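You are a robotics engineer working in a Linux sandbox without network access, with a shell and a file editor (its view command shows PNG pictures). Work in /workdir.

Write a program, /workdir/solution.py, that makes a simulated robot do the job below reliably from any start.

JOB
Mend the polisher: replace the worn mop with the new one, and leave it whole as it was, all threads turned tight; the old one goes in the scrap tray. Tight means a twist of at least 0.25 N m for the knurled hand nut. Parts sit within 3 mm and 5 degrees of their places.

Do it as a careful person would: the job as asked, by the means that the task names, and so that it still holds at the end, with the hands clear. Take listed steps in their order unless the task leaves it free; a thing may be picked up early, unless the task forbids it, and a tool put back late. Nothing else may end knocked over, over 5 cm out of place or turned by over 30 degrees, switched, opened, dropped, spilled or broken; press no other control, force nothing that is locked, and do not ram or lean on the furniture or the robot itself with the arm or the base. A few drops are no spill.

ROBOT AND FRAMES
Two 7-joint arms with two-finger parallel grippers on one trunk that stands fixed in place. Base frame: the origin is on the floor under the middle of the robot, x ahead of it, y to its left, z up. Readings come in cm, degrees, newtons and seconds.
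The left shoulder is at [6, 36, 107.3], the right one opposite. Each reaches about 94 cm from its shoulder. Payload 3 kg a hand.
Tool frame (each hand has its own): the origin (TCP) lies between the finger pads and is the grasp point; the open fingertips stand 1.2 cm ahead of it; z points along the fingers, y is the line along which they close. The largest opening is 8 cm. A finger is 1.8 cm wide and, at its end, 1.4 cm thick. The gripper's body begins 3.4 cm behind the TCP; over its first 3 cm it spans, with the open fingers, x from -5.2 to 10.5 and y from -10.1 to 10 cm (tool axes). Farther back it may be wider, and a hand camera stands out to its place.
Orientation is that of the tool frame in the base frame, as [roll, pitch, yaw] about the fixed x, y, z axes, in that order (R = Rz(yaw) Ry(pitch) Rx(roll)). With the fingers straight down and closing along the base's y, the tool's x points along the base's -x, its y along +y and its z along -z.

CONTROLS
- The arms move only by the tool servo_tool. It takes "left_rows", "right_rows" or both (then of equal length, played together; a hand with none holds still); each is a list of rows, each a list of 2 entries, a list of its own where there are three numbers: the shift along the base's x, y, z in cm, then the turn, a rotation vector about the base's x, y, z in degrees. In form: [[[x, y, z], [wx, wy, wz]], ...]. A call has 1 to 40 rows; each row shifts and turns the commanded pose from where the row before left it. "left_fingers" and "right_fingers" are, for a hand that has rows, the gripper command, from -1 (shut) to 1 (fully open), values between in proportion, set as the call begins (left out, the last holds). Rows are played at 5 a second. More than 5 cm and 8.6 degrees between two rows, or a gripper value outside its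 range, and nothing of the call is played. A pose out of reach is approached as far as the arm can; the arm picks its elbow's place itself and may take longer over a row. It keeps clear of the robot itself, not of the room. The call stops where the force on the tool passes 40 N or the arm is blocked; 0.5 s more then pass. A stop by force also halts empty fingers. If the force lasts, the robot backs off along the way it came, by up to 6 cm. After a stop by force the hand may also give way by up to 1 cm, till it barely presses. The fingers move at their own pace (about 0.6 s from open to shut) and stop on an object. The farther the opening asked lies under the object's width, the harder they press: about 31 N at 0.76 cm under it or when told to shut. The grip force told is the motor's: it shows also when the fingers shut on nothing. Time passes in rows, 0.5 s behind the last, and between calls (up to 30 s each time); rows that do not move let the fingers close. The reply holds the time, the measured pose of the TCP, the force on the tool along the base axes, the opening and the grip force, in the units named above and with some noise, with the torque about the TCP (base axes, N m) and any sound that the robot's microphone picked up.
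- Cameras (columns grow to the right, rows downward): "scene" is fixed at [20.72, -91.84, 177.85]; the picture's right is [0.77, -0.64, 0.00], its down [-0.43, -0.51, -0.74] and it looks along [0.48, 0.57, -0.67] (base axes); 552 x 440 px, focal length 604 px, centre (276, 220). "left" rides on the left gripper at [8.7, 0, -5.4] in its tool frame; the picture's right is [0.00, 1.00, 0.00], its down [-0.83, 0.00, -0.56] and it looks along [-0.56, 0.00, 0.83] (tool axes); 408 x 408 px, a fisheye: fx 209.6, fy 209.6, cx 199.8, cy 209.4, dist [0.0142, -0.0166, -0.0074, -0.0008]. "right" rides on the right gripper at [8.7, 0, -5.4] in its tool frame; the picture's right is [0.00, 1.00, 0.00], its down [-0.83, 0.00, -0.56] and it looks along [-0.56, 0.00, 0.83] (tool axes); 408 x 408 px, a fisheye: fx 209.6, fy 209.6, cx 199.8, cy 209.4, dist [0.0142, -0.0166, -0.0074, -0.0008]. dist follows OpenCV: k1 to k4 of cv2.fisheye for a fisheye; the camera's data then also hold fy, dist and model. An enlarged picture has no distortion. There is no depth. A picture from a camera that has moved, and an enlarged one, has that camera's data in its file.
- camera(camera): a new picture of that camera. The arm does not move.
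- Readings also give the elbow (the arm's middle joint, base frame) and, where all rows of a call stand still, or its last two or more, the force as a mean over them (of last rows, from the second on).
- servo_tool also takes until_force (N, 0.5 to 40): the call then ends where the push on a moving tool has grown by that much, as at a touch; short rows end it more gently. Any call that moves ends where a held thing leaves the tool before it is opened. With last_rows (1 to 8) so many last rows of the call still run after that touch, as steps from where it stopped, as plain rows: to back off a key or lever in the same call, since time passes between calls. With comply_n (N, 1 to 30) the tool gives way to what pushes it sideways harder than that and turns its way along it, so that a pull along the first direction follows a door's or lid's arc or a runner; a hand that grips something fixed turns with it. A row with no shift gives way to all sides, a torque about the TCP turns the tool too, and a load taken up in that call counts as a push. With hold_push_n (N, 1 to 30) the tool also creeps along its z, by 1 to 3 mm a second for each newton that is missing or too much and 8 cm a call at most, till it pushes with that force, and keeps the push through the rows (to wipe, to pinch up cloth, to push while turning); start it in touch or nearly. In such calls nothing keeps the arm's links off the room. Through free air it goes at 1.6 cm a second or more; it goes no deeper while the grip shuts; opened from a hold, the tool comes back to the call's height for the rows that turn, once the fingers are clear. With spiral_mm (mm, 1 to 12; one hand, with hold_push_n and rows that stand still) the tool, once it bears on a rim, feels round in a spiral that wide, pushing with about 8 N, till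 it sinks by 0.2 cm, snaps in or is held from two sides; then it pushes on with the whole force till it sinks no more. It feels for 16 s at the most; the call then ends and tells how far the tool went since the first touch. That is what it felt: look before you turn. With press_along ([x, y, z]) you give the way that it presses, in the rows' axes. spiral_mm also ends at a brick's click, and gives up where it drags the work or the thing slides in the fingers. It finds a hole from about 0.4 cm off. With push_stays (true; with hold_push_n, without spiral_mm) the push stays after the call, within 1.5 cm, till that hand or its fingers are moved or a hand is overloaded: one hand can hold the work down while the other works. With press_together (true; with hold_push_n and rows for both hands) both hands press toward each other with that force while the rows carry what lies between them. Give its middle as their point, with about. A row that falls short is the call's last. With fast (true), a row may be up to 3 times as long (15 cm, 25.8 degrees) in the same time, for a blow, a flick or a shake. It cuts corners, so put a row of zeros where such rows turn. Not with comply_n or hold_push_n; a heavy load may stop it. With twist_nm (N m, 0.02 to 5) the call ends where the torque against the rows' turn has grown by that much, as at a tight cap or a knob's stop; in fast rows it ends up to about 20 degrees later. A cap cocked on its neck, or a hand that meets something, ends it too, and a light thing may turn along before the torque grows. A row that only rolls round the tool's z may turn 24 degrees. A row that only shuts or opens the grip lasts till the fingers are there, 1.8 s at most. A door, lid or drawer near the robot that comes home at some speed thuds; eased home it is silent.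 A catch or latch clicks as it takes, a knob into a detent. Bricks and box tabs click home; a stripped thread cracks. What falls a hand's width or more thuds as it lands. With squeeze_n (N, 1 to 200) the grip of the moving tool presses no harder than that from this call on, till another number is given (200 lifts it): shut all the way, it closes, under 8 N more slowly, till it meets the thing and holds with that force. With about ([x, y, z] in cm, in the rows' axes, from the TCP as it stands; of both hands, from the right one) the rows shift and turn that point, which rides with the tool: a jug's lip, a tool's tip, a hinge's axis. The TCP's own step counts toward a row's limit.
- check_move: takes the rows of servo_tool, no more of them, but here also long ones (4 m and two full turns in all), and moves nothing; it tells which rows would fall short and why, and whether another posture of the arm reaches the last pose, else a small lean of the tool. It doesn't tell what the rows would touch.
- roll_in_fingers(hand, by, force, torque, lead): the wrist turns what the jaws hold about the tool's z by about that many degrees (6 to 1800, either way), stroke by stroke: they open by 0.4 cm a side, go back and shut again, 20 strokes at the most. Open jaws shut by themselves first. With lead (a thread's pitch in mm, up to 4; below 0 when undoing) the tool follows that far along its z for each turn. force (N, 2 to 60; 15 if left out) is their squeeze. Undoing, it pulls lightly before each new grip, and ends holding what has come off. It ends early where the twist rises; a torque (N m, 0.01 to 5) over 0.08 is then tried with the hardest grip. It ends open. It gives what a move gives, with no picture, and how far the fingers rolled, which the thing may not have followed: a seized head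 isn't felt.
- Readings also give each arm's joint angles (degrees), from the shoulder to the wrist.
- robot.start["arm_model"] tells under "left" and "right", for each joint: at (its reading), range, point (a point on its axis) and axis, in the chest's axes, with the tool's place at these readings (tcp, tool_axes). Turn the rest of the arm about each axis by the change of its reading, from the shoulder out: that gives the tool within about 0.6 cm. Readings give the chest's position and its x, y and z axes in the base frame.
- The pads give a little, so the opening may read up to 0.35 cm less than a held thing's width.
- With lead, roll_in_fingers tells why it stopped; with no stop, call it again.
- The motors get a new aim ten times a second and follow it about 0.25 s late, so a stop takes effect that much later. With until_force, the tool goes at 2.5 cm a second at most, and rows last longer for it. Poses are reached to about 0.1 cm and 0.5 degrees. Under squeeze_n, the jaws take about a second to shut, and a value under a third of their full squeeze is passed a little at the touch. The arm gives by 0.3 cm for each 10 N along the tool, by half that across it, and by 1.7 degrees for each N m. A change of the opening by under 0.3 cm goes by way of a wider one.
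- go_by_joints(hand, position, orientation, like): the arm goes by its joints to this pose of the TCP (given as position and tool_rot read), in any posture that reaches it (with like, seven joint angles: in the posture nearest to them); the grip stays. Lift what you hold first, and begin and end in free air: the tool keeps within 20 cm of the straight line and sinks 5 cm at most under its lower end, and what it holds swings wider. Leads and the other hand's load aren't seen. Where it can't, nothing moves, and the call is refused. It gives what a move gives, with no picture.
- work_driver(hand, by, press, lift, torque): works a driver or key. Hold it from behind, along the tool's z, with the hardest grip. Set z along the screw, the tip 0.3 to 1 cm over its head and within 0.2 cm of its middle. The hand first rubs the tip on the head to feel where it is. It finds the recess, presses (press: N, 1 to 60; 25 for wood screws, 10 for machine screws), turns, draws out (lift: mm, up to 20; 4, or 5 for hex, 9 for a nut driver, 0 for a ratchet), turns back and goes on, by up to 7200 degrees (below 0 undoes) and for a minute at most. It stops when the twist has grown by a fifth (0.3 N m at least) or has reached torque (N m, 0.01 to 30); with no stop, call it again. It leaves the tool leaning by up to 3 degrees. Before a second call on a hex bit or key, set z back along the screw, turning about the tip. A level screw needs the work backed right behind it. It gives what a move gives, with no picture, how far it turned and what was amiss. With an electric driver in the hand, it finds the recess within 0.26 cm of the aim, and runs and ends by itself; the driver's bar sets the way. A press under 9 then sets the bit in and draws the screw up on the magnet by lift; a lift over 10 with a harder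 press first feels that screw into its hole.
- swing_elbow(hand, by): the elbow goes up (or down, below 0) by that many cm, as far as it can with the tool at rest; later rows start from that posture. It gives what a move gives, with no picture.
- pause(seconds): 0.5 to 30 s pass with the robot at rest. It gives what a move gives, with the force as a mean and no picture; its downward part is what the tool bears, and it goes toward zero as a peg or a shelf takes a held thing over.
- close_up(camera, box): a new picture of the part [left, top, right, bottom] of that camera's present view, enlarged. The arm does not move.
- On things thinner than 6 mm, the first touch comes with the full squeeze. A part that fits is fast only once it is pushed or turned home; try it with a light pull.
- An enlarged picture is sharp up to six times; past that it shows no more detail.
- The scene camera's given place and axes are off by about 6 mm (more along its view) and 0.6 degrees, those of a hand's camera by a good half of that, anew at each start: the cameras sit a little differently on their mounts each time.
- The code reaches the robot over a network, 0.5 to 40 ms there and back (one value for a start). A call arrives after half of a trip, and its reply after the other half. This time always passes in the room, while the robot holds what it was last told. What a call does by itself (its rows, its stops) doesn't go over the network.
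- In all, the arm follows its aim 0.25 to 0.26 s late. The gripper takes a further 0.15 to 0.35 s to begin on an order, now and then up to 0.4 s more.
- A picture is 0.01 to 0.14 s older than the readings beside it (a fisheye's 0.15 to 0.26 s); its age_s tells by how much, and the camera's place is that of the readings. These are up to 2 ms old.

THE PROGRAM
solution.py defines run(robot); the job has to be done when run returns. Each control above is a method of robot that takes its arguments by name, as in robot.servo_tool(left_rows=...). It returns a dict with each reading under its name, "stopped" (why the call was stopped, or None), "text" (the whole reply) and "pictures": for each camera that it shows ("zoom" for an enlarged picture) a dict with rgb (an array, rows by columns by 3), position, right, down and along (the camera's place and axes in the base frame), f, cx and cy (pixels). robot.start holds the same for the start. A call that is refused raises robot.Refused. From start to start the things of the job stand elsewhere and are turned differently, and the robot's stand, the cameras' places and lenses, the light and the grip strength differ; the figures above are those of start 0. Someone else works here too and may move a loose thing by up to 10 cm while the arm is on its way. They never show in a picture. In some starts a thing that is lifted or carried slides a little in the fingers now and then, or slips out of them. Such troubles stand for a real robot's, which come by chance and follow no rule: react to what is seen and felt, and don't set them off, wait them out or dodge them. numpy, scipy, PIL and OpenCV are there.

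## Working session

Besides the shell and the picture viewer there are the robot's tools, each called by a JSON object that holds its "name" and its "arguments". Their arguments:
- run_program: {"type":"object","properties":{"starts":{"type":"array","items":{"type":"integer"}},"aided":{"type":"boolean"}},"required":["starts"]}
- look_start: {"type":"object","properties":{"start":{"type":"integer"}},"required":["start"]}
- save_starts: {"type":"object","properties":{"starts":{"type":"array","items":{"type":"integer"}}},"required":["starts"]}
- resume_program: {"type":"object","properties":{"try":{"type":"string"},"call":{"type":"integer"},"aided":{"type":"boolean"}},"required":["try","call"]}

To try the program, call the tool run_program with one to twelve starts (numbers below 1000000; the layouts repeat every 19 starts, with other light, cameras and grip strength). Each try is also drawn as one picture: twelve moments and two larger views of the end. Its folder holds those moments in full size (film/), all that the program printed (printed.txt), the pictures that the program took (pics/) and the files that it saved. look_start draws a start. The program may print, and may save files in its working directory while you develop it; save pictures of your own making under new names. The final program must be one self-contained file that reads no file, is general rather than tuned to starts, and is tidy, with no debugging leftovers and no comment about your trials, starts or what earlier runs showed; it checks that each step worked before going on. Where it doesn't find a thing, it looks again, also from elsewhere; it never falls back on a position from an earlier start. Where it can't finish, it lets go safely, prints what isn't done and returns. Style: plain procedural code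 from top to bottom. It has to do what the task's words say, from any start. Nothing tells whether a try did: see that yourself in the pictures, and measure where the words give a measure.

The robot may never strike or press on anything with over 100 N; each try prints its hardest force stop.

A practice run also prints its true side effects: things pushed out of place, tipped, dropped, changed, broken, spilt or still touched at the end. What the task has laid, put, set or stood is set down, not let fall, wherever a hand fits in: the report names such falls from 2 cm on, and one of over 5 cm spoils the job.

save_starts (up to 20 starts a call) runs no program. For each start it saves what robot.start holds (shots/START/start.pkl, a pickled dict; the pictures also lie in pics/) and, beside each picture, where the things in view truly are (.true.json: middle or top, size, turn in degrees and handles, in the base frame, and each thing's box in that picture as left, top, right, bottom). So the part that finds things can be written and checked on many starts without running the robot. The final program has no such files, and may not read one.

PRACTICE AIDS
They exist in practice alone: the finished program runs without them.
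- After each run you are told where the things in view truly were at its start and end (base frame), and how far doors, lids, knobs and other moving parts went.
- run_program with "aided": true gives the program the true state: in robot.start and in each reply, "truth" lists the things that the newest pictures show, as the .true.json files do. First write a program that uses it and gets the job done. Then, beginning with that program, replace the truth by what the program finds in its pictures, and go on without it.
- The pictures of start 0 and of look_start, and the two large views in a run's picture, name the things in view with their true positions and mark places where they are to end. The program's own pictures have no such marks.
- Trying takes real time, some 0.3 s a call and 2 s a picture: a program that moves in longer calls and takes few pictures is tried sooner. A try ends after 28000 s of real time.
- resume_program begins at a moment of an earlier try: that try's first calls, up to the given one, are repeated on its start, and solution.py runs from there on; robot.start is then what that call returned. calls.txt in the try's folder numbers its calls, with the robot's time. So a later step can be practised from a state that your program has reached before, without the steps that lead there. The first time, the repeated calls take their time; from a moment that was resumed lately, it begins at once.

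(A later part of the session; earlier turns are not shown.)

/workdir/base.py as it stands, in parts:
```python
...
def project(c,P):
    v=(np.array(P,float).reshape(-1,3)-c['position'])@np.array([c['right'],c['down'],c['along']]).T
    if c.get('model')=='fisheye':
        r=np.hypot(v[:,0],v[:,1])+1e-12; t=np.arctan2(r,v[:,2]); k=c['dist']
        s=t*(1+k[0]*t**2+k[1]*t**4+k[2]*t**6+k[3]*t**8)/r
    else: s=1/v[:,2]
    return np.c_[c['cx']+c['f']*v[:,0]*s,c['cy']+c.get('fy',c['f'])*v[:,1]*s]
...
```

{"name": "run_program", "arguments": {"starts": [0,4,6,8,11,13,15,17], "aided": true}}

```text
start 0: the program ran to its end; ended at 42 s after 48 calls; force stops 0; side effects: none; picture: runs/014_start0/film.png
truly, at the start (base frame, cm): new mop middle [78.3, -36.8, 75.6], turned 16.0 degrees; cotton mop middle [78.5, -19.0, 86.8], turned -90.0 degrees; clamp flange middle [78.5, -19.0, 89.0], turned -90.0 degrees; knurled hand nut middle [78.5, -19.0, 90.5], turned -90.0 degrees; end cap middle [78.5, -19.0, 92.4], turned -90.0 degrees; worn mop middle [78.5, -19.0, 81.6], turned -90.0 degrees; scrap tray top [84.5, 23.0, 74.4], turned -90.0 degrees
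truly, at the end (base frame, cm): new mop middle [78.3, -36.8, 75.6], turned 16.0 degrees; cotton mop middle [78.5, -19.0, 86.8], turned -90.0 degrees; clamp flange middle [78.5, -19.0, 89.0], turned -90.0 degrees; knurled hand nut middle [78.5, -19.0, 90.5], turned -90.0 degrees; end cap middle [78.5, -19.0, 92.4], turned -90.0 degrees; worn mop middle [78.5, -19.0, 81.6], turned -90.0 degrees; scrap tray top [84.5, 23.0, 74.4], turned -90.0 degrees; leaflet middle [104.4, -23.8, 87.3], turned -94.0 degrees; scrap tray middle [84.5, 23.0, 75.2], turned -90.0 degrees
{'stopped': None, 'text': 'every row is in reach', 'every row is in reach': '', 'pictures': {}}
{'stopped': None, 'text': 'right hand would fall short: row 1, 2 (row 1: the arm is stretched; short by 13.2 cm and 0.0 degrees; no clear posture reaches the last pose from here)', 'right hand would fall short': 'row 1, 2 (row 1: the arm is stretched; short by 13.2 cm and 0.0 degrees; no clear posture reaches the last pose from here)', 'pictures': {}}

start 4: the program ran to its end; ended at 41 s after 48 calls; force stops 0; side effects: none; picture: runs/014_start4/film.png
truly, at the start (base frame, cm): new mop middle [79.4, -37.0, 75.6], turned 48.0 degrees; cotton mop middle [78.5, -14.0, 86.8], turned -90.0 degrees; clamp flange middle [78.5, -14.0, 89.0], turned -90.0 degrees; knurled hand nut middle [78.5, -14.0, 90.5], turned -90.0 degrees; end cap middle [78.5, -14.0, 92.4], turned -90.0 degrees; worn mop middle [78.5, -14.0, 81.6], turned -90.0 degrees; scrap tray top [84.5, 28.0, 74.4], turned -90.0 degrees
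truly, at the end (base frame, cm): new mop middle [79.4, -37.0, 75.6], turned 48.0 degrees; cotton mop middle [78.5, -14.0, 86.8], turned -90.0 degrees; clamp flange middle [78.5, -14.0, 89.0], turned -90.0 degrees; knurled hand nut middle [78.5, -14.0, 90.5], turned -90.0 degrees; end cap middle [78.5, -14.0, 92.4], turned -90.0 degrees; worn mop middle [78.5, -14.0, 81.6], turned -90.0 degrees; scrap tray top [84.5, 28.0, 74.4], turned -90.0 degrees; leaflet middle [116.6, -11.1, 87.3], turned -77.0 degrees; scrap tray middle [84.5, 28.0, 75.2], turned -90.0 degrees
{'stopped': None, 'text': 'every row is in reach', 'every row is in reach': '', 'pictures': {}}
{'stopped': None, 'text': 'right hand would fall short: row 1, 2 (row 1: joint 7 at its end (1 is at the shoulder); short by 14.0 cm and 0.0 degrees; no clear posture reaches the last pose from here)', 'right hand would fall short': 'row 1, 2 (row 1: joint 7 at its end (1 is at the shoulder); short by 14.0 cm and 0.0 degrees; no clear posture reaches the last pose from here)', 'pictures': {}}

start 6: the program ran to its end; ended at 40 s after 48 calls; force stops 0; side effects: none; picture: runs/014_start6/film.png
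truly, at the start (base frame, cm): new mop middle [84.0, -43.5, 75.6], turned -153.0 degrees; cotton mop middle [78.5, -19.0, 86.8], turned -90.0 degrees; clamp flange middle [78.5, -19.0, 89.0], turned -90.0 degrees; knurled hand nut middle [78.5, -19.0, 90.5], turned -90.0 degrees; end cap middle [78.5, -19.0, 92.4], turned -90.0 degrees; worn mop middle [78.5, -19.0, 81.6], turned -90.0 degrees; scrap tray top [84.5, 23.0, 74.4], turned -90.0 degrees
truly, at the end (base frame, cm): new mop middle [84.0, -43.5, 75.6], turned -153.0 degrees; cotton mop middle [78.5, -19.0, 86.8], turned -90.0 degrees; clamp flange middle [78.5, -19.0, 89.0], turned -90.0 degrees; knurled hand nut middle [78.5, -19.0, 90.5], turned -90.0 degrees; end cap middle [78.5, -19.0, 92.4], turned -90.0 degrees; worn mop middle [78.5, -19.0, 81.6], turned -90.0 degrees; scrap tray top [84.5, 23.0, 74.4], turned -90.0 degrees; leaflet middle [117.4, -20.6, 87.3], turned -100.0 degrees; scrap tray middle [84.5, 23.0, 75.2], turned -90.0 degrees
{'stopped': None, 'text': 'every row is in reach', 'every row is in reach': '', 'pictures': {}}
{'stopped': None, 'text': 'right hand would fall short: row 1, 2 (row 1: joint 7 at its end (1 is at the shoulder); short by 13.3 cm and 0.0 degrees; no clear posture reaches the last pose from here)', 'right hand would fall short': 'row 1, 2 (row 1: joint 7 at its end (1 is at the shoulder); short by 13.3 cm and 0.0 degrees; no clear posture reaches the last pose from here)', 'pictures': {}}

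start 8: the program ran to its end; ended at 39 s after 48 calls; force stops 0; side effects: none; picture: runs/014_start8/film.png
truly, at the start (base frame, cm): new mop middle [81.4, -37.2, 75.6], turned -83.0 degrees; cotton mop middle [78.5, -19.0, 86.8], turned -90.0 degrees; clamp flange middle [78.5, -19.0, 89.0], turned -90.0 degrees; knurled hand nut middle [78.5, -19.0, 90.5], turned -90.0 degrees; end cap middle [78.5, -19.0, 92.4], turned -90.0 degrees; worn mop middle [78.5, -19.0, 81.6], turned -90.0 degrees; scrap tray top [84.5, 23.0, 74.4], turned -90.0 degrees
truly, at the end (base frame, cm): new mop middle [81.4, -37.2, 75.6], turned -83.0 degrees; cotton mop middle [78.5, -19.0, 86.8], turned -90.0 degrees; clamp flange middle [78.5, -19.0, 89.0], turned -90.0 degrees; knurled hand nut middle [78.5, -19.0, 90.5], turned -90.0 degrees; end cap middle [78.5, -19.0, 92.4], turned -90.0 degrees; worn mop middle [78.5, -19.0, 81.6], turned -90.0 degrees; scrap tray top [84.5, 23.0, 74.4], turned -90.0 degrees; leaflet middle [102.6, -12.6, 87.3], turned -92.0 degrees; scrap tray middle [84.5, 23.0, 75.2], turned -90.0 degrees
{'stopped': None, 'text': 'every row is in reach', 'every row is in reach': '', 'pictures': {}}
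{'stopped': None, 'text': 'right hand would fall short: row 1, 2 (row 1: joint 7 at its end (1 is at the shoulder); short by 13.2 cm and 0.0 degrees; no clear posture reaches the last pose from here)', 'right hand would fall short': 'row 1, 2 (row 1: joint 7 at its end (1 is at the shoulder); short by 13.2 cm and 0.0 degrees; no clear posture reaches the last pose from here)', 'pictures': {}}

start 11: the program ran to its end; ended at 40 s after 48 calls; force stops 0; side effects: none; picture: runs/014_start11/film.png
truly, at the start (base frame, cm): new mop middle [64.4, -17.7, 75.6], turned -174.0 degrees; cotton mop middle [78.5, -14.0, 86.8], turned -90.0 degrees; clamp flange middle [78.5, -14.0, 89.0], turned -90.0 degrees; knurled hand nut middle [78.5, -14.0, 90.5], turned -90.0 degrees; end cap middle [78.5, -14.0, 92.4], turned -90.0 degrees; worn mop middle [78.5, -14.0, 81.6], turned -90.0 degrees; scrap tray top [84.5, 28.0, 74.4], turned -90.0 degrees
truly, at the end (base frame, cm): new mop middle [64.4, -17.7, 75.6], turned -174.0 degrees; cotton mop middle [78.5, -14.0, 86.8], turned -90.0 degrees; clamp flange middle [78.5, -14.0, 89.0], turned -90.0 degrees; knurled hand nut middle [78.5, -14.0, 90.5], turned -90.0 degrees; end cap middle [78.5, -14.0, 92.4], turned -90.0 degrees; worn mop middle [78.5, -14.0, 81.6], turned -90.0 degrees; scrap tray top [84.5, 28.0, 74.4], turned -90.0 degrees; leaflet middle [102.5, -22.1, 87.3], turned -71.0 degrees; scrap tray middle [84.5, 28.0, 75.2], turned -90.0 degrees
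{'stopped': None, 'text': 'every row is in reach', 'every row is in reach': '', 'pictures': {}}
{'stopped': None, 'text': 'right hand would fall short: row 1, 2 (row 1: joint 7 at its end (1 is at the shoulder); short by 13.8 cm and 0.0 degrees; no clear posture reaches the last pose from here)', 'right hand would fall short': 'row 1, 2 (row 1: joint 7 at its end (1 is at the shoulder); short by 13.8 cm and 0.0 degrees; no clear posture reaches the last pose from here)', 'pictures': {}}

start 13: the program ran to its end; ended at 39 s after 48 calls; force stops 0; side effects: none; picture: runs/014_start13/film.png
truly, at the start (base frame, cm): new mop middle [83.2, -37.9, 75.6], turned -21.0 degrees; cotton mop middle [78.5, -19.0, 86.8], turned -90.0 degrees; clamp flange middle [78.5, -19.0, 89.0], turned -90.0 degrees; knurled hand nut middle [78.5, -19.0, 90.5], turned -90.0 degrees; end cap middle [78.5, -19.0, 92.4], turned -90.0 degrees; worn mop middle [78.5, -19.0, 81.6], turned -90.0 degrees; scrap tray top [84.5, 23.0, 74.4], turned -90.0 degrees
truly, at the end (base frame, cm): new mop middle [83.2, -37.9, 75.6], turned -21.0 degrees; cotton mop middle [78.5, -19.0, 86.8], turned -90.0 degrees; clamp flange middle [78.5, -19.0, 89.0], turned -90.0 degrees; knurled hand nut middle [78.5, -19.0, 90.5], turned -90.0 degrees; end cap middle [78.5, -19.0, 92.4], turned -90.0 degrees; worn mop middle [78.5, -19.0, 81.6], turned -90.0 degrees; scrap tray top [84.5, 23.0, 74.4], turned -90.0 degrees; scrap tray middle [84.5, 23.0, 75.2], turned -90.0 degrees; leaflet middle [117.3, -8.3, 87.3], turned -99.0 degrees
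{'stopped': None, 'text': 'every row is in reach', 'every row is in reach': '', 'pictures': {}}
{'stopped': None, 'text': 'right hand would fall short: row 1, 2 (row 1: joint 7 at its end (1 is at the shoulder); short by 13.2 cm and 0.0 degrees; no clear posture reaches the last pose from here)', 'right hand would fall short': 'row 1, 2 (row 1: joint 7 at its end (1 is at the shoulder); short by 13.2 cm and 0.0 degrees; no clear posture reaches the last pose from here)', 'pictures': {}}

start 15: the program ran to its end; ended at 40 s after 48 calls; force stops 0; side effects: none; picture: runs/014_start15/film.png
truly, at the start (base frame, cm): new mop middle [82.6, -44.5, 75.6], turned 0.0 degrees; cotton mop middle [78.5, -19.0, 86.8], turned -90.0 degrees; clamp flange middle [78.5, -19.0, 89.0], turned -90.0 degrees; knurled hand nut middle [78.5, -19.0, 90.5], turned -90.0 degrees; end cap middle [78.5, -19.0, 92.4], turned -90.0 degrees; worn mop middle [78.5, -19.0, 81.6], turned -90.0 degrees; scrap tray top [84.5, 23.0, 74.4], turned -90.0 degrees
truly, at the end (base frame, cm): new mop middle [82.6, -44.5, 75.6], turned 0.0 degrees; cotton mop middle [78.5, -19.0, 86.8], turned -90.0 degrees; clamp flange middle [78.5, -19.0, 89.0], turned -90.0 degrees; knurled hand nut middle [78.5, -19.0, 90.5], turned -90.0 degrees; end cap middle [78.5, -19.0, 92.4], turned -90.0 degrees; worn mop middle [78.5, -19.0, 81.6], turned -90.0 degrees; scrap tray top [84.5, 23.0, 74.4], turned -90.0 degrees; leaflet middle [102.2, -11.1, 87.3], turned -82.0 degrees; scrap tray middle [84.5, 23.0, 75.2], turned -90.0 degrees
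{'stopped': None, 'text': 'every row is in reach', 'every row is in reach': '', 'pictures': {}}
{'stopped': None, 'text': 'right hand would fall short: row 1, 2 (row 1: joint 7 at its end (1 is at the shoulder); short by 13.3 cm and 0.0 degrees; no clear posture reaches the last pose from here)', 'right hand would fall short': 'row 1, 2 (row 1: joint 7 at its end (1 is at the shoulder); short by 13.3 cm and 0.0 degrees; no clear posture reaches the last pose from here)', 'pictures': {}}

start 17: the program ran to its end; ended at 40 s after 48 calls; force stops 0; side effects: none; picture: runs/014_start17/film.png
truly, at the start (base frame, cm): new mop middle [77.6, -27.8, 75.6], turned -23.0 degrees; cotton mop middle [78.5, -14.0, 86.8], turned -90.0 degrees; clamp flange middle [78.5, -14.0, 89.0], turned -90.0 degrees; knurled hand nut middle [78.5, -14.0, 90.5], turned -90.0 degrees; end cap middle [78.5, -14.0, 92.4], turned -90.0 degrees; worn mop middle [78.5, -14.0, 81.6], turned -90.0 degrees; scrap tray top [84.5, 28.0, 74.4], turned -90.0 degrees
truly, at the end (base frame, cm): new mop middle [77.6, -27.8, 75.6], turned -23.0 degrees; cotton mop middle [78.5, -14.0, 86.8], turned -90.0 degrees; clamp flange middle [78.5, -14.0, 89.0], turned -90.0 degrees; knurled hand nut middle [78.5, -14.0, 90.5], turned -90.0 degrees; end cap middle [78.5, -14.0, 92.4], turned -90.0 degrees; worn mop middle [78.5, -14.0, 81.6], turned -90.0 degrees; scrap tray top [84.5, 28.0, 74.4], turned -90.0 degrees; leaflet middle [116.8, -7.5, 87.3], turned -92.0 degrees; scrap tray middle [84.5, 28.0, 75.2], turned -90.0 degrees
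{'stopped': None, 'text': 'every row is in reach', 'every row is in reach': '', 'pictures': {}}
{'stopped': None, 'text': 'right hand would fall short: row 1, 2 (row 1: joint 7 at its end (1 is at the shoulder); short by 14.0 cm and 0.0 degrees; no clear posture reaches the last pose from here)', 'right hand would fall short': 'row 1, 2 (row 1: joint 7 at its end (1 is at the shoulder); short by 14.0 cm and 0.0 degrees; no clear posture reaches the last pose from here)', 'pictures': {}}
```

```bash
cd /workdir; cat > g3.py <<'E'
from base import *
import pickle
rowsl=[]
for s in [0,8,11,15]:
    D=pickle.load(open(f'runs/014_start{s}/D.pkl','rb'))
    t=[]
    for c in [D['left']]+D['survey']:
        X,Y=np.meshgrid(np.arange(115,45,-1/3),np.arange(50,-80,-1/3),indexing='ij')
        uv=project(c,np.c_[X.ravel(),Y.ravel(),np.full(X.size,74)]).astype(np.float32).reshape(*X.shape,2)
        t.append(cv2.remap(c['rgb'],uv[...,0],uv[...,1],cv2.INTER_LINEAR))
    t.append(cv2.resize(D['survey'][0]['rgb'],(210,210),interpolation=cv2.INTER_AREA))
    rowsl.append(np.hstack(t))
D=pickle.load(open(f'runs/014_start15/D.pkl','rb'))
t=np.hstack([cv2.resize(D['cal'][i]['rgb'],(276,276),interpolation=cv2.INTER_AREA) for i in [0,1,2,6,7]])
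Image.fromarray(np.vstack(rowsl+[t])).save('pics/a.png')
E
python3 g3.py
```

```text
(no output)
```

View /workdir/pics/a.png

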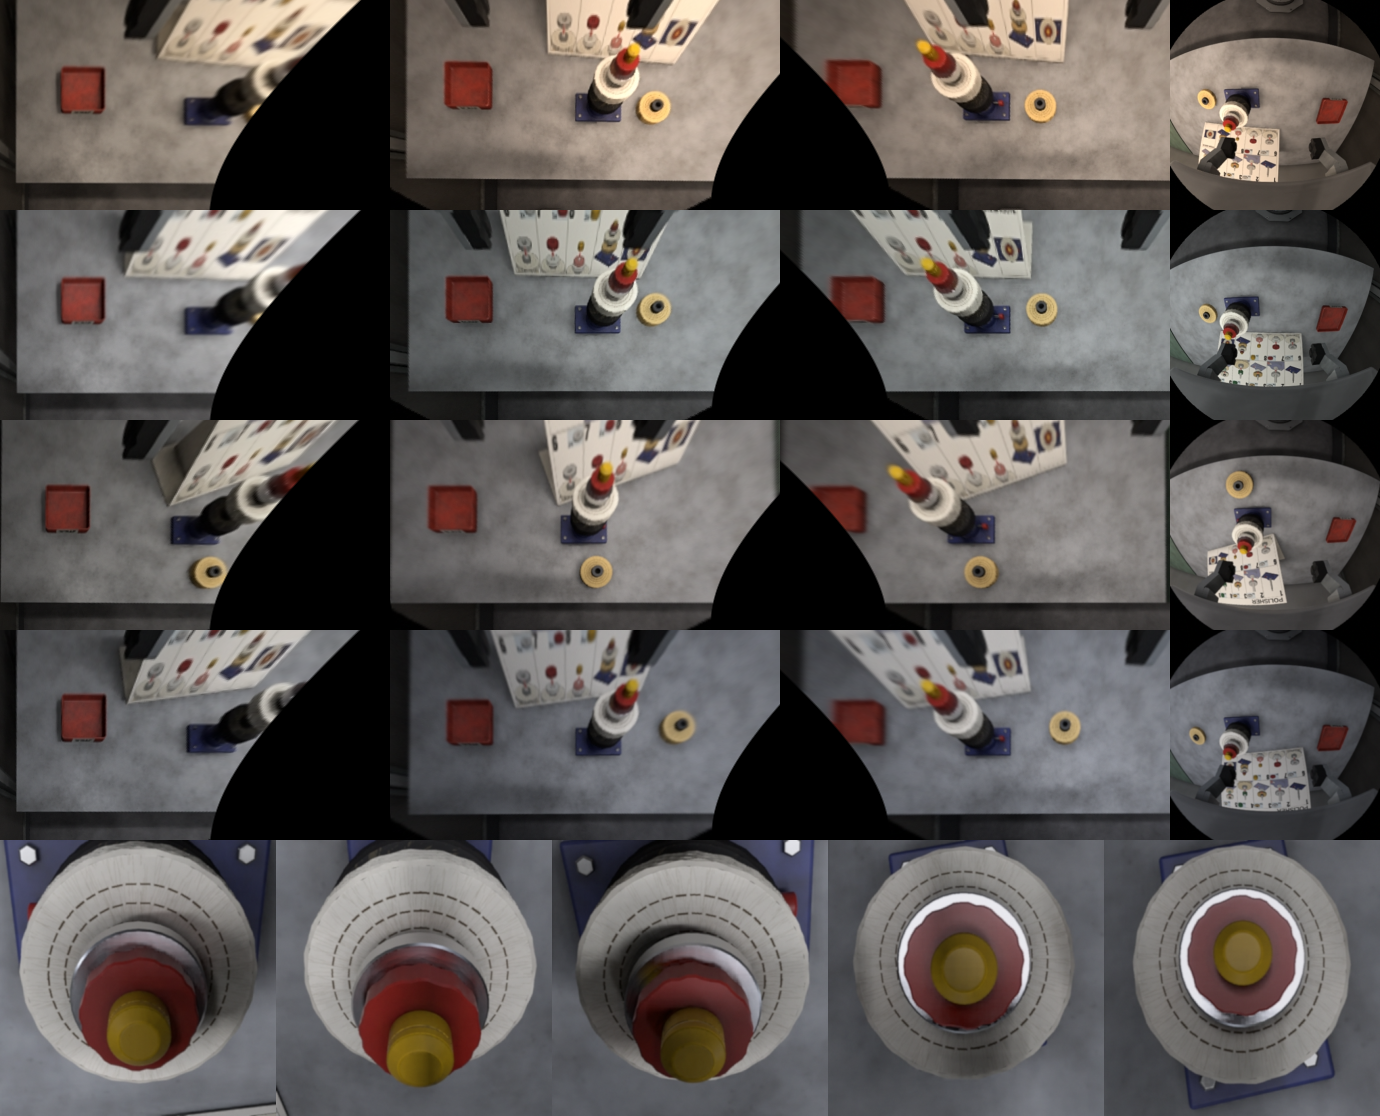

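```bash
cd /workdir; cat > per.py <<'E'
import numpy as np, cv2
from scipy.spatial.transform import Rotation as Rot
from scipy.optimize import least_squares
from base import project, rays
UP=np.array([0,0,1.])
def axes_of(c): return np.array([c['right'],c['down'],c['along']],float)
def sample(img,uv):
    uv=uv.astype(np.float32); n=len(uv); pad=(-n)%512
    m=np.pad(uv,((0,pad),(0,0))).reshape(-1,512,2)
    out=cv2.remap(img,m[...,0],m[...,1],cv2.INTER_LINEAR,borderMode=cv2.BORDER_REPLICATE)
    return out.reshape(len(uv)+pad,-1)[:n]
def ring_scores(c,img,rings,P,d,n=48):
    a=np.arange(n)*2*np.pi/n; u=np.c_[np.cos(a),np.sin(a),0*a]; tot=0
    for r,z,kind in rings:
        def at(q): return sample(img,project(c,P[:,None]+u*q+z*UP)).reshape(len(P),n,3)
        i,o=at(r-d),at(r+d)
        if kind=='edge': v=np.abs(i-o).mean(2)
        else:
            m=at(r); s=1 if kind=='dark' else -1
            v=np.maximum(0,np.minimum((s*(i-m)).mean(2),(s*(o-m)).mean(2)))*2
        tot=tot+(v/(v+0.2)).mean(1)
    return tot/len(rings)
def fit(c,rings,guess,reach,depth=0.0):
    P=np.array(guess,float); log=np.log(c['rgb'].astype(np.float32)+8)
    ray=P-c['position']; dist=np.linalg.norm(ray); ray/=dist
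    for d,step,k,n in [(0.24,0.12,int(reach/0.12),40),(0.14,0.05,3,96),(0.09,0.02,3,200),(0.09,0.007,2,200)]:
        img=cv2.GaussianBlur(log,(0,0),max(0.6,0.4*d*c['f']/dist))
        g=np.arange(-k,k+1)*step
        gz=(np.arange(-int(depth/0.5),int(depth/0.5)+1)*0.5 if d>0.2 else g*4) if depth else np.zeros(1)
        X,Y,Z=[m.reshape(-1,1) for m in np.meshgrid(g,g,gz)]
        Q=P+X*[1,0,0]+Y*[0,1,0]+Z*ray
        s=ring_scores(c,img,rings,Q,d,n); P=Q[s.argmax()]
    return P,s.max()
def corrected(c,x):
    A=axes_of(c); B=Rot.from_rotvec(x[3:]).as_matrix().T@A
    return dict(c,position=np.array(c['position'])+x[:3]@A,right=B[0],down=B[1],along=B[2])
def calibrate(pics,pts):
    loc=[axes_of(c)@(p-c['position']) for c,p in zip(pics,pts)]
    def res(x):
        out=[x[:3]/0.3,x[3:6]/0.007]
        for c,l in zip(pics,loc):
            k=corrected(c,x[:6]); e=axes_of(k)@(x[6:]-k['position'])-l; u=l/np.linalg.norm(l)
            out+=[(e-u*(e@u))/0.02,[e@u/0.15]]
        return np.concatenate(out)
    s=least_squares(res,np.r_[np.zeros(6),np.mean(pts,0)],loss='soft_l1')
    return s.x[:6],s.x[6:],s.fun[6:].reshape(-1,4)
E
cat > g4.py <<'E'
from per import *
import pickle,time
np.set_printoptions(precision=3,suppress=True,linewidth=170)
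COT=[(3.2,2,'dark'),(3.88,2,'dark'),(4.97,2,'edge')]
for s in [0,4,6,8,11,13,15,17]:
    D=pickle.load(open(f'runs/014_start{s}/D.pkl','rb'))
    T=np.array([t for t in D['truth'] if t['name']=='cotton mop'][0]['centre'])-[0,0,1.6]
    t0=time.time(); F=[fit(c,COT,T+[.3,-.3,.3],1.2,1.5) for c in D['cal']]
    x,X,r=calibrate(D['cal'],[f[0] for f in F])
    print(s,'err',X-T,'cam',x[:3],np.degrees(x[3:]),'lat',np.linalg.norm(r[:,:3],axis=1).max()*0.02,'dep',r[:,3]*.15,round(time.time()-t0,1))
    if s in (0,15):
        print(np.array([f[1] for f in F]))
        c=corrected(D['cal'][7],x); a=np.linspace(0,6.283,720); u=np.c_[np.cos(a),np.sin(a),0*a]; rr=np.arange(2.8,5.3,0.01)
        pr=np.array([sample(c['rgb'].astype(np.float32),project(c,T+2*UP+u*q)).mean() for q in rr])
        print([round(rr[i],2) for i in range(5,len(rr)-5) if pr[i]==pr[i-5:i+6].min() and pr[i]<pr[i-5:i+6].max()-5], rr[np.argmin(np.diff(pr[170:]))+170])
E
python3 g4.py
```

```text
0 err [ 0.114  0.05  -0.281] cam [-0.005 -0.29  -0.796] [ 0.214 -0.03  -0.532] lat 0.03694236510870644 dep [-0.097 -0.017  0.036 -0.048  0.076  0.046  0.072 -0.184 -0.053] 1.7
[0.4   0.355 0.403 0.376 0.36  0.375 0.48  0.512 0.473]
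[np.float64(3.03), np.float64(3.2), np.float64(3.75), np.float64(3.91)] 4.949999999999954
4 err [ 0.04  -0.138 -0.294] cam [ 0.293 -0.298  0.297] [-0.128 -0.212 -0.161] lat 0.042267049725970854 dep [-0.097 -0.028  0.046 -0.064  0.037 -0.031  0.123 -0.146  0.043] 1.5
6 err [-0.175  0.061 -0.29 ] cam [ 0.074 -0.22  -0.67 ] [-0.185 -0.311 -0.204] lat 0.044978660320885044 dep [-0.08   0.042  0.011 -0.115  0.067 -0.045  0.075 -0.121 -0.026] 1.6
8 err [ 0.071  0.122 -0.285] cam [-0.11   0.06  -0.879] [-0.184  0.151 -0.031] lat 0.030784380691212285 dep [-0.086 -0.029 -0.008 -0.1    0.055  0.007  0.07  -0.103  0.03 ] 1.6
11 err [-0.128 -0.114 -0.301] cam [ 0.046 -0.595 -0.095] [-0.553 -0.158 -0.085] lat 0.024156643046632842 dep [-0.087 -0.028  0.003 -0.118  0.063 -0.048  0.127 -0.133  0.023] 1.5
13 err [-0.104 -0.05  -0.277] cam [ 0.266 -0.047 -0.3  ] [-0.278 -0.193 -0.139] lat 0.025071267881249915 dep [-0.104  0.013 -0.009 -0.068  0.092  0.011  0.082 -0.163  0.008] 1.5
15 err [-0.176 -0.013 -0.298] cam [-0.1   -0.113 -0.443] [-0.723  0.227  0.325] lat 0.026596565718239568 dep [-0.16   0.047  0.001 -0.145  0.039 -0.036  0.167 -0.11  -0.005] 1.6
[0.354 0.337 0.361 0.36  0.331 0.344 0.442 0.453 0.427]
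[np.float64(3.09), np.float64(3.98)] 5.179999999999949
17 err [ 0.085  0.107 -0.305] cam [ 0.254 -0.102 -0.369] [-0.488  0.216 -0.211] lat 0.049715605993136264 dep [-0.099 -0.034  0.035 -0.149  0.051 -0.026  0.171 -0.134  0.028] 1.7
```

```bash
cd /workdir && ls && cat base.py && cat per.py && cat kin.py && cat mk.sh mont.py
```

```text
base.py
e1.py
e10.py
e2.py
e3.py
e4.py
e5.py
e6.py
e7.py
e8.py
e9.py
g1.py
g2.py
g3.py
g4.py
kin.py
mk.sh
mont.py
per.py
pics
runs
shots
solution.py
start0
import numpy as np, cv2
from PIL import Image
from scipy.spatial.transform import Rotation as Rot
S={}
def note(r):
    S['r']=r; return r
def pose(h):
    r=S['r']
    return np.array(r[h+'_position'],float), Rot.from_euler('xyz',r[h+'_tool_rot'],degrees=True).as_matrix()
def move(robot,h,p=None,R=None,step=4.5,turn=8.0,**kw):
    p0,R0=pose(h)
    p=p0 if p is None else np.array(p,float); R=R0 if R is None else R
    w=Rot.from_matrix(R@R0.T).as_rotvec(degrees=True); d=p-p0
    n=int(max(1,np.ceil(np.linalg.norm(d)/step),np.ceil(np.linalg.norm(w)/turn)))
    k=n
    while k>0:
        m=min(k,40); k-=m
        r=note(robot.servo_tool(**{h+'_rows':[[(d/n).tolist(),(w/n).tolist()]]*m},**kw))
        if r['stopped']: print('STOP',r['stopped']); break
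    return r
def show(h,tag=''):
    r=S['r']; print(tag,'t',r['t'],r[h+'_position'],r[h+'_tool_rot'],'F',r[h+'_wrist_force'],'T',r[h+'_ft_torque'],'w',r[h+'_grip_width'],r[h+'_gripper_force'],'q',r[h+'_joint angles'],r['stopped'])
def rays(c,uv):
    uv=np.array(uv,float).reshape(-1,2)
    x=(uv[:,0]-c['cx'])/c['f']; y=(uv[:,1]-c['cy'])/c.get('fy',c['f'])
    if c.get('model')=='fisheye':
        td=np.hypot(x,y)+1e-12; t=td.copy(); k=c['dist']
        for _ in range(12): t=td/(1+k[0]*t**2+k[1]*t**4+k[2]*t**6+k[3]*t**8)
        v=np.c_[x/td*np.sin(t),y/td*np.sin(t),np.cos(t)]
    else: v=np.c_[x,y,np.ones_like(x)]
    v=v@np.array([c['right'],c['down'],c['along']])
    return v/np.linalg.norm(v,axis=1)[:,None]
def project(c,P):
    v=(np.array(P,float).reshape(-1,3)-c['position'])@np.array([c['right'],c['down'],c['along']]).T
    if c.get('model')=='fisheye':
        r=np.hypot(v[:,0],v[:,1])+1e-12; t=np.arctan2(r,v[:,2]); k=c['dist']
        s=t*(1+k[0]*t**2+k[1]*t**4+k[2]*t**6+k[3]*t**8)/r
    else: s=1/v[:,2]
    return np.c_[c['cx']+c['f']*v[:,0]*s,c['cy']+c.get('fy',c['f'])*v[:,1]*s]
def zoom_at(robot,cam,c,P,rad):
    uv=project(c,P)[0]; h=rad*c['f']/np.linalg.norm(np.array(P)-c['position'])
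    return robot.close_up(camera=cam,box=[int(uv[0]-h),int(uv[1]-h),int(uv[0]+h),int(uv[1]+h)])['pictures']['zoom']
def toolR(az,tilt,up=False):
    """fingers lean by tilt from straight down, pointing toward azimuth az; camera underneath unless up"""
    R=Rot.from_euler('z',az,degrees=True)*Rot.from_euler('y',-tilt,degrees=True)
    B=np.diag([1.,-1,-1]) if up else np.diag([-1.,1,-1])
    return R.as_matrix()@B
Z=[[0,0,0],[0,0,0]]
def rows(robot,h,rs,**kw):
    return note(robot.servo_tool(**{h+'_rows':rs},**kw))
def fingers(robot,h,w,n=4,**kw):
    return rows(robot,h,[Z]*n,**{h+'_fingers':float(np.clip(w/4-1,-1,1))},**kw)
def goto(robot,h,p,R=None,**kw):
    R=pose(h)[1] if R is None else R
    move(robot,h,p,R,**kw); rows(robot,h,[Z]*2)
    return move(robot,h,p,R)
def truth(name):
    for t in S['r']['truth']:
        if t['name']==name: return t
def hand(robot,h='right'):
    r=robot.camera(camera=h); S['truth']=r.get('truth'); return r['pictures'][h]
def ptruth(robot):
    r=robot.camera(camera='scene')
    for t in r['truth']: print('     ',t['name'],t.get('centre',t.get('top')),t['size'],t['yaw'],t.get('tilt'))
    return r['pictures']['scene']
up=np.array([0,0,1.])
def park(robot,h,p,R,w,back=None):
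    goto(robot,h,[p[0],p[1],pose(h)[0][2]],R)
    goto(robot,h,[p[0],p[1],p[2]+1],R); show(h,'over')
    rows(robot,h,[[[0,0,-0.15],[0,0,0]]]*12,until_force=3); show(h,'down')
    fingers(robot,h,w); show(h,'open')
    move(robot,h,pose(h)[0]+6*up); k=hand(robot,h); zoom_at(robot,h,k,[p[0],p[1],76],6)
def gp(xy,zc,az,th,a=0.45):
    d=np.array([np.cos(np.radians(az)),np.sin(np.radians(az)),0]); t=np.radians(th)
    return np.array([xy[0],xy[1],zc+1.2*np.cos(t)+0.9*np.sin(t)])-a*d
def begin(robot):
    note(robot.start if 'right_position' in robot.start else robot.pause(seconds=0.5))
import numpy as np, cv2
from scipy.spatial.transform import Rotation as Rot
from scipy.optimize import least_squares
from base import project, rays
UP=np.array([0,0,1.])
def axes_of(c): return np.array([c['right'],c['down'],c['along']],float)
def sample(img,uv):
    uv=uv.astype(np.float32); n=len(uv); pad=(-n)%512
    m=np.pad(uv,((0,pad),(0,0))).reshape(-1,512,2)
    out=cv2.remap(img,m[...,0],m[...,1],cv2.INTER_LINEAR,borderMode=cv2.BORDER_REPLICATE)
    return out.reshape(len(uv)+pad,-1)[:n]
def ring_scores(c,img,rings,P,d,n=48):
    a=np.arange(n)*2*np.pi/n; u=np.c_[np.cos(a),np.sin(a),0*a]; tot=0
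    for r,z,kind in rings:
        def at(q): return sample(img,project(c,P[:,None]+u*q+z*UP)).reshape(len(P),n,3)
        i,o=at(r-d),at(r+d)
        if kind=='edge': v=np.abs(i-o).mean(2)
        else:
            m=at(r); s=1 if kind=='dark' else -1
            v=np.maximum(0,np.minimum((s*(i-m)).mean(2),(s*(o-m)).mean(2)))*2
        tot=tot+(v/(v+0.2)).mean(1)
    return tot/len(rings)
def fit(c,rings,guess,reach,depth=0.0):
    P=np.array(guess,float); log=np.log(c['rgb'].astype(np.float32)+8)
    ray=P-c['position']; dist=np.linalg.norm(ray); ray/=dist
    for d,step,k,n in [(0.24,0.12,int(reach/0.12),40),(0.14,0.05,3,96),(0.09,0.02,3,200),(0.09,0.007,2,200)]:
        img=cv2.GaussianBlur(log,(0,0),max(0.6,0.4*d*c['f']/dist))
        g=np.arange(-k,k+1)*step
        gz=(np.arange(-int(depth/0.5),int(depth/0.5)+1)*0.5 if d>0.2 else g*4) if depth else np.zeros(1)
        X,Y,Z=[m.reshape(-1,1) for m in np.meshgrid(g,g,gz)]
        Q=P+X*[1,0,0]+Y*[0,1,0]+Z*ray
        s=ring_scores(c,img,rings,Q,d,n); P=Q[s.argmax()]
    return P,s.max()
def corrected(c,x):
    A=axes_of(c); B=Rot.from_rotvec(x[3:]).as_matrix().T@A
    return dict(c,position=np.array(c['position'])+x[:3]@A,right=B[0],down=B[1],along=B[2])
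def calibrate(pics,pts):
    loc=[axes_of(c)@(p-c['position']) for c,p in zip(pics,pts)]
    def res(x):
        out=[x[:3]/0.3,x[3:6]/0.007]
        for c,l in zip(pics,loc):
            k=corrected(c,x[:6]); e=axes_of(k)@(x[6:]-k['position'])-l; u=l/np.linalg.norm(l)
            out+=[(e-u*(e@u))/0.02,[e@u/0.15]]
        return np.concatenate(out)
    s=least_squares(res,np.r_[np.zeros(6),np.mean(pts,0)],loss='soft_l1')
    return s.x[:6],s.x[6:],s.fun[6:].reshape(-1,4)
from base import *
import pickle
from scipy.optimize import least_squares
st=pickle.load(open('/workdir/shots/0/start.pkl','rb'))
def fk(h,q):
    m=st['arm_model'][h]; R=np.eye(3); t=np.array(st['chest position'],float); pts=[];axs=[]
    for i in range(7):
        p=np.array(m['point'][i]); a=np.array(m['axis'][i]); a=a/np.linalg.norm(a)
        pts.append(R@p+t); axs.append(R@a)
        Q=cv2.Rodrigues(a*np.radians(q[i]-m['at'][i]))[0]
        t=t+R@(p-Q@p); R=R@Q
    return R@np.array(m['tcp'])+t, R@np.array(m['tool_axes']).T, np.array(pts), np.array(axs)
def ik(h,p,R,q0,w=0.02,qref=None):
    lo,hi=np.array(st['arm_model'][h]['range']).T
    qref=np.array(q0 if qref is None else qref,float)
    def f(q):
        a,B,_,_=fk(h,q)
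        return np.r_[(a-p)*5,Rot.from_matrix(B@R.T).as_rotvec(degrees=True)*3,w*(q-qref)]
    s=least_squares(f,np.clip(q0,lo+1,hi-1),bounds=(lo,hi),max_nfev=60)
    return s.x,np.linalg.norm(s.fun[:6])
if __name__=='__main__':
    np.set_printoptions(precision=0,suppress=True,linewidth=150)
    q0=[10,30,0,90,0,60,0]
    for P in [(78.5,-19,83.2),(78.5,-14,83.2),(78.5,-14,96),(78.5,-40,77.2),(91.8,-36,77.2),(68,0,77.2)]:
      print(P)
      for az in [0,20,40,60,75,90,110,130,-30,-60,-90]:
        out=[]
        for s in [[10,30,0,90,-60,50,100],[10,30,0,90,60,50,-100],[10,30,0,90,0,10,-180],[10,30,0,90,-140,30,60]]:
            q,e=ik('right',np.array(P),toolR(az,65,True),s)
            if e<0.5:
                pts=fk('right',q)[2]; out.append(f'{q} wz {pts[4][2]:.0f} ez {pts[3][2]:.0f}')
        print('  ',az,' | '.join(out))
#!/bin/bash
cat /workdir/base.py $1 > /workdir/solution.py
import sys
from PIL import Image
def mont(files,out,cols=3,scale=1):
    ims=[Image.open(f).convert('RGB') for f in files]
    w=max(i.width for i in ims);h=max(i.height for i in ims)
    W=Image.new('RGB',(w*min(cols,len(ims)),h*((len(ims)+cols-1)//cols)))
    for i,im in enumerate(ims): W.paste(im,((i%cols)*w,(i//cols)*h))
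    if scale!=1: W=W.resize((int(W.width*scale),int(W.height*scale)),Image.LANCZOS)
    W.save(out)
if __name__=='__main__':
    mont(sys.argv[3:],sys.argv[1],int(sys.argv[2]))
```

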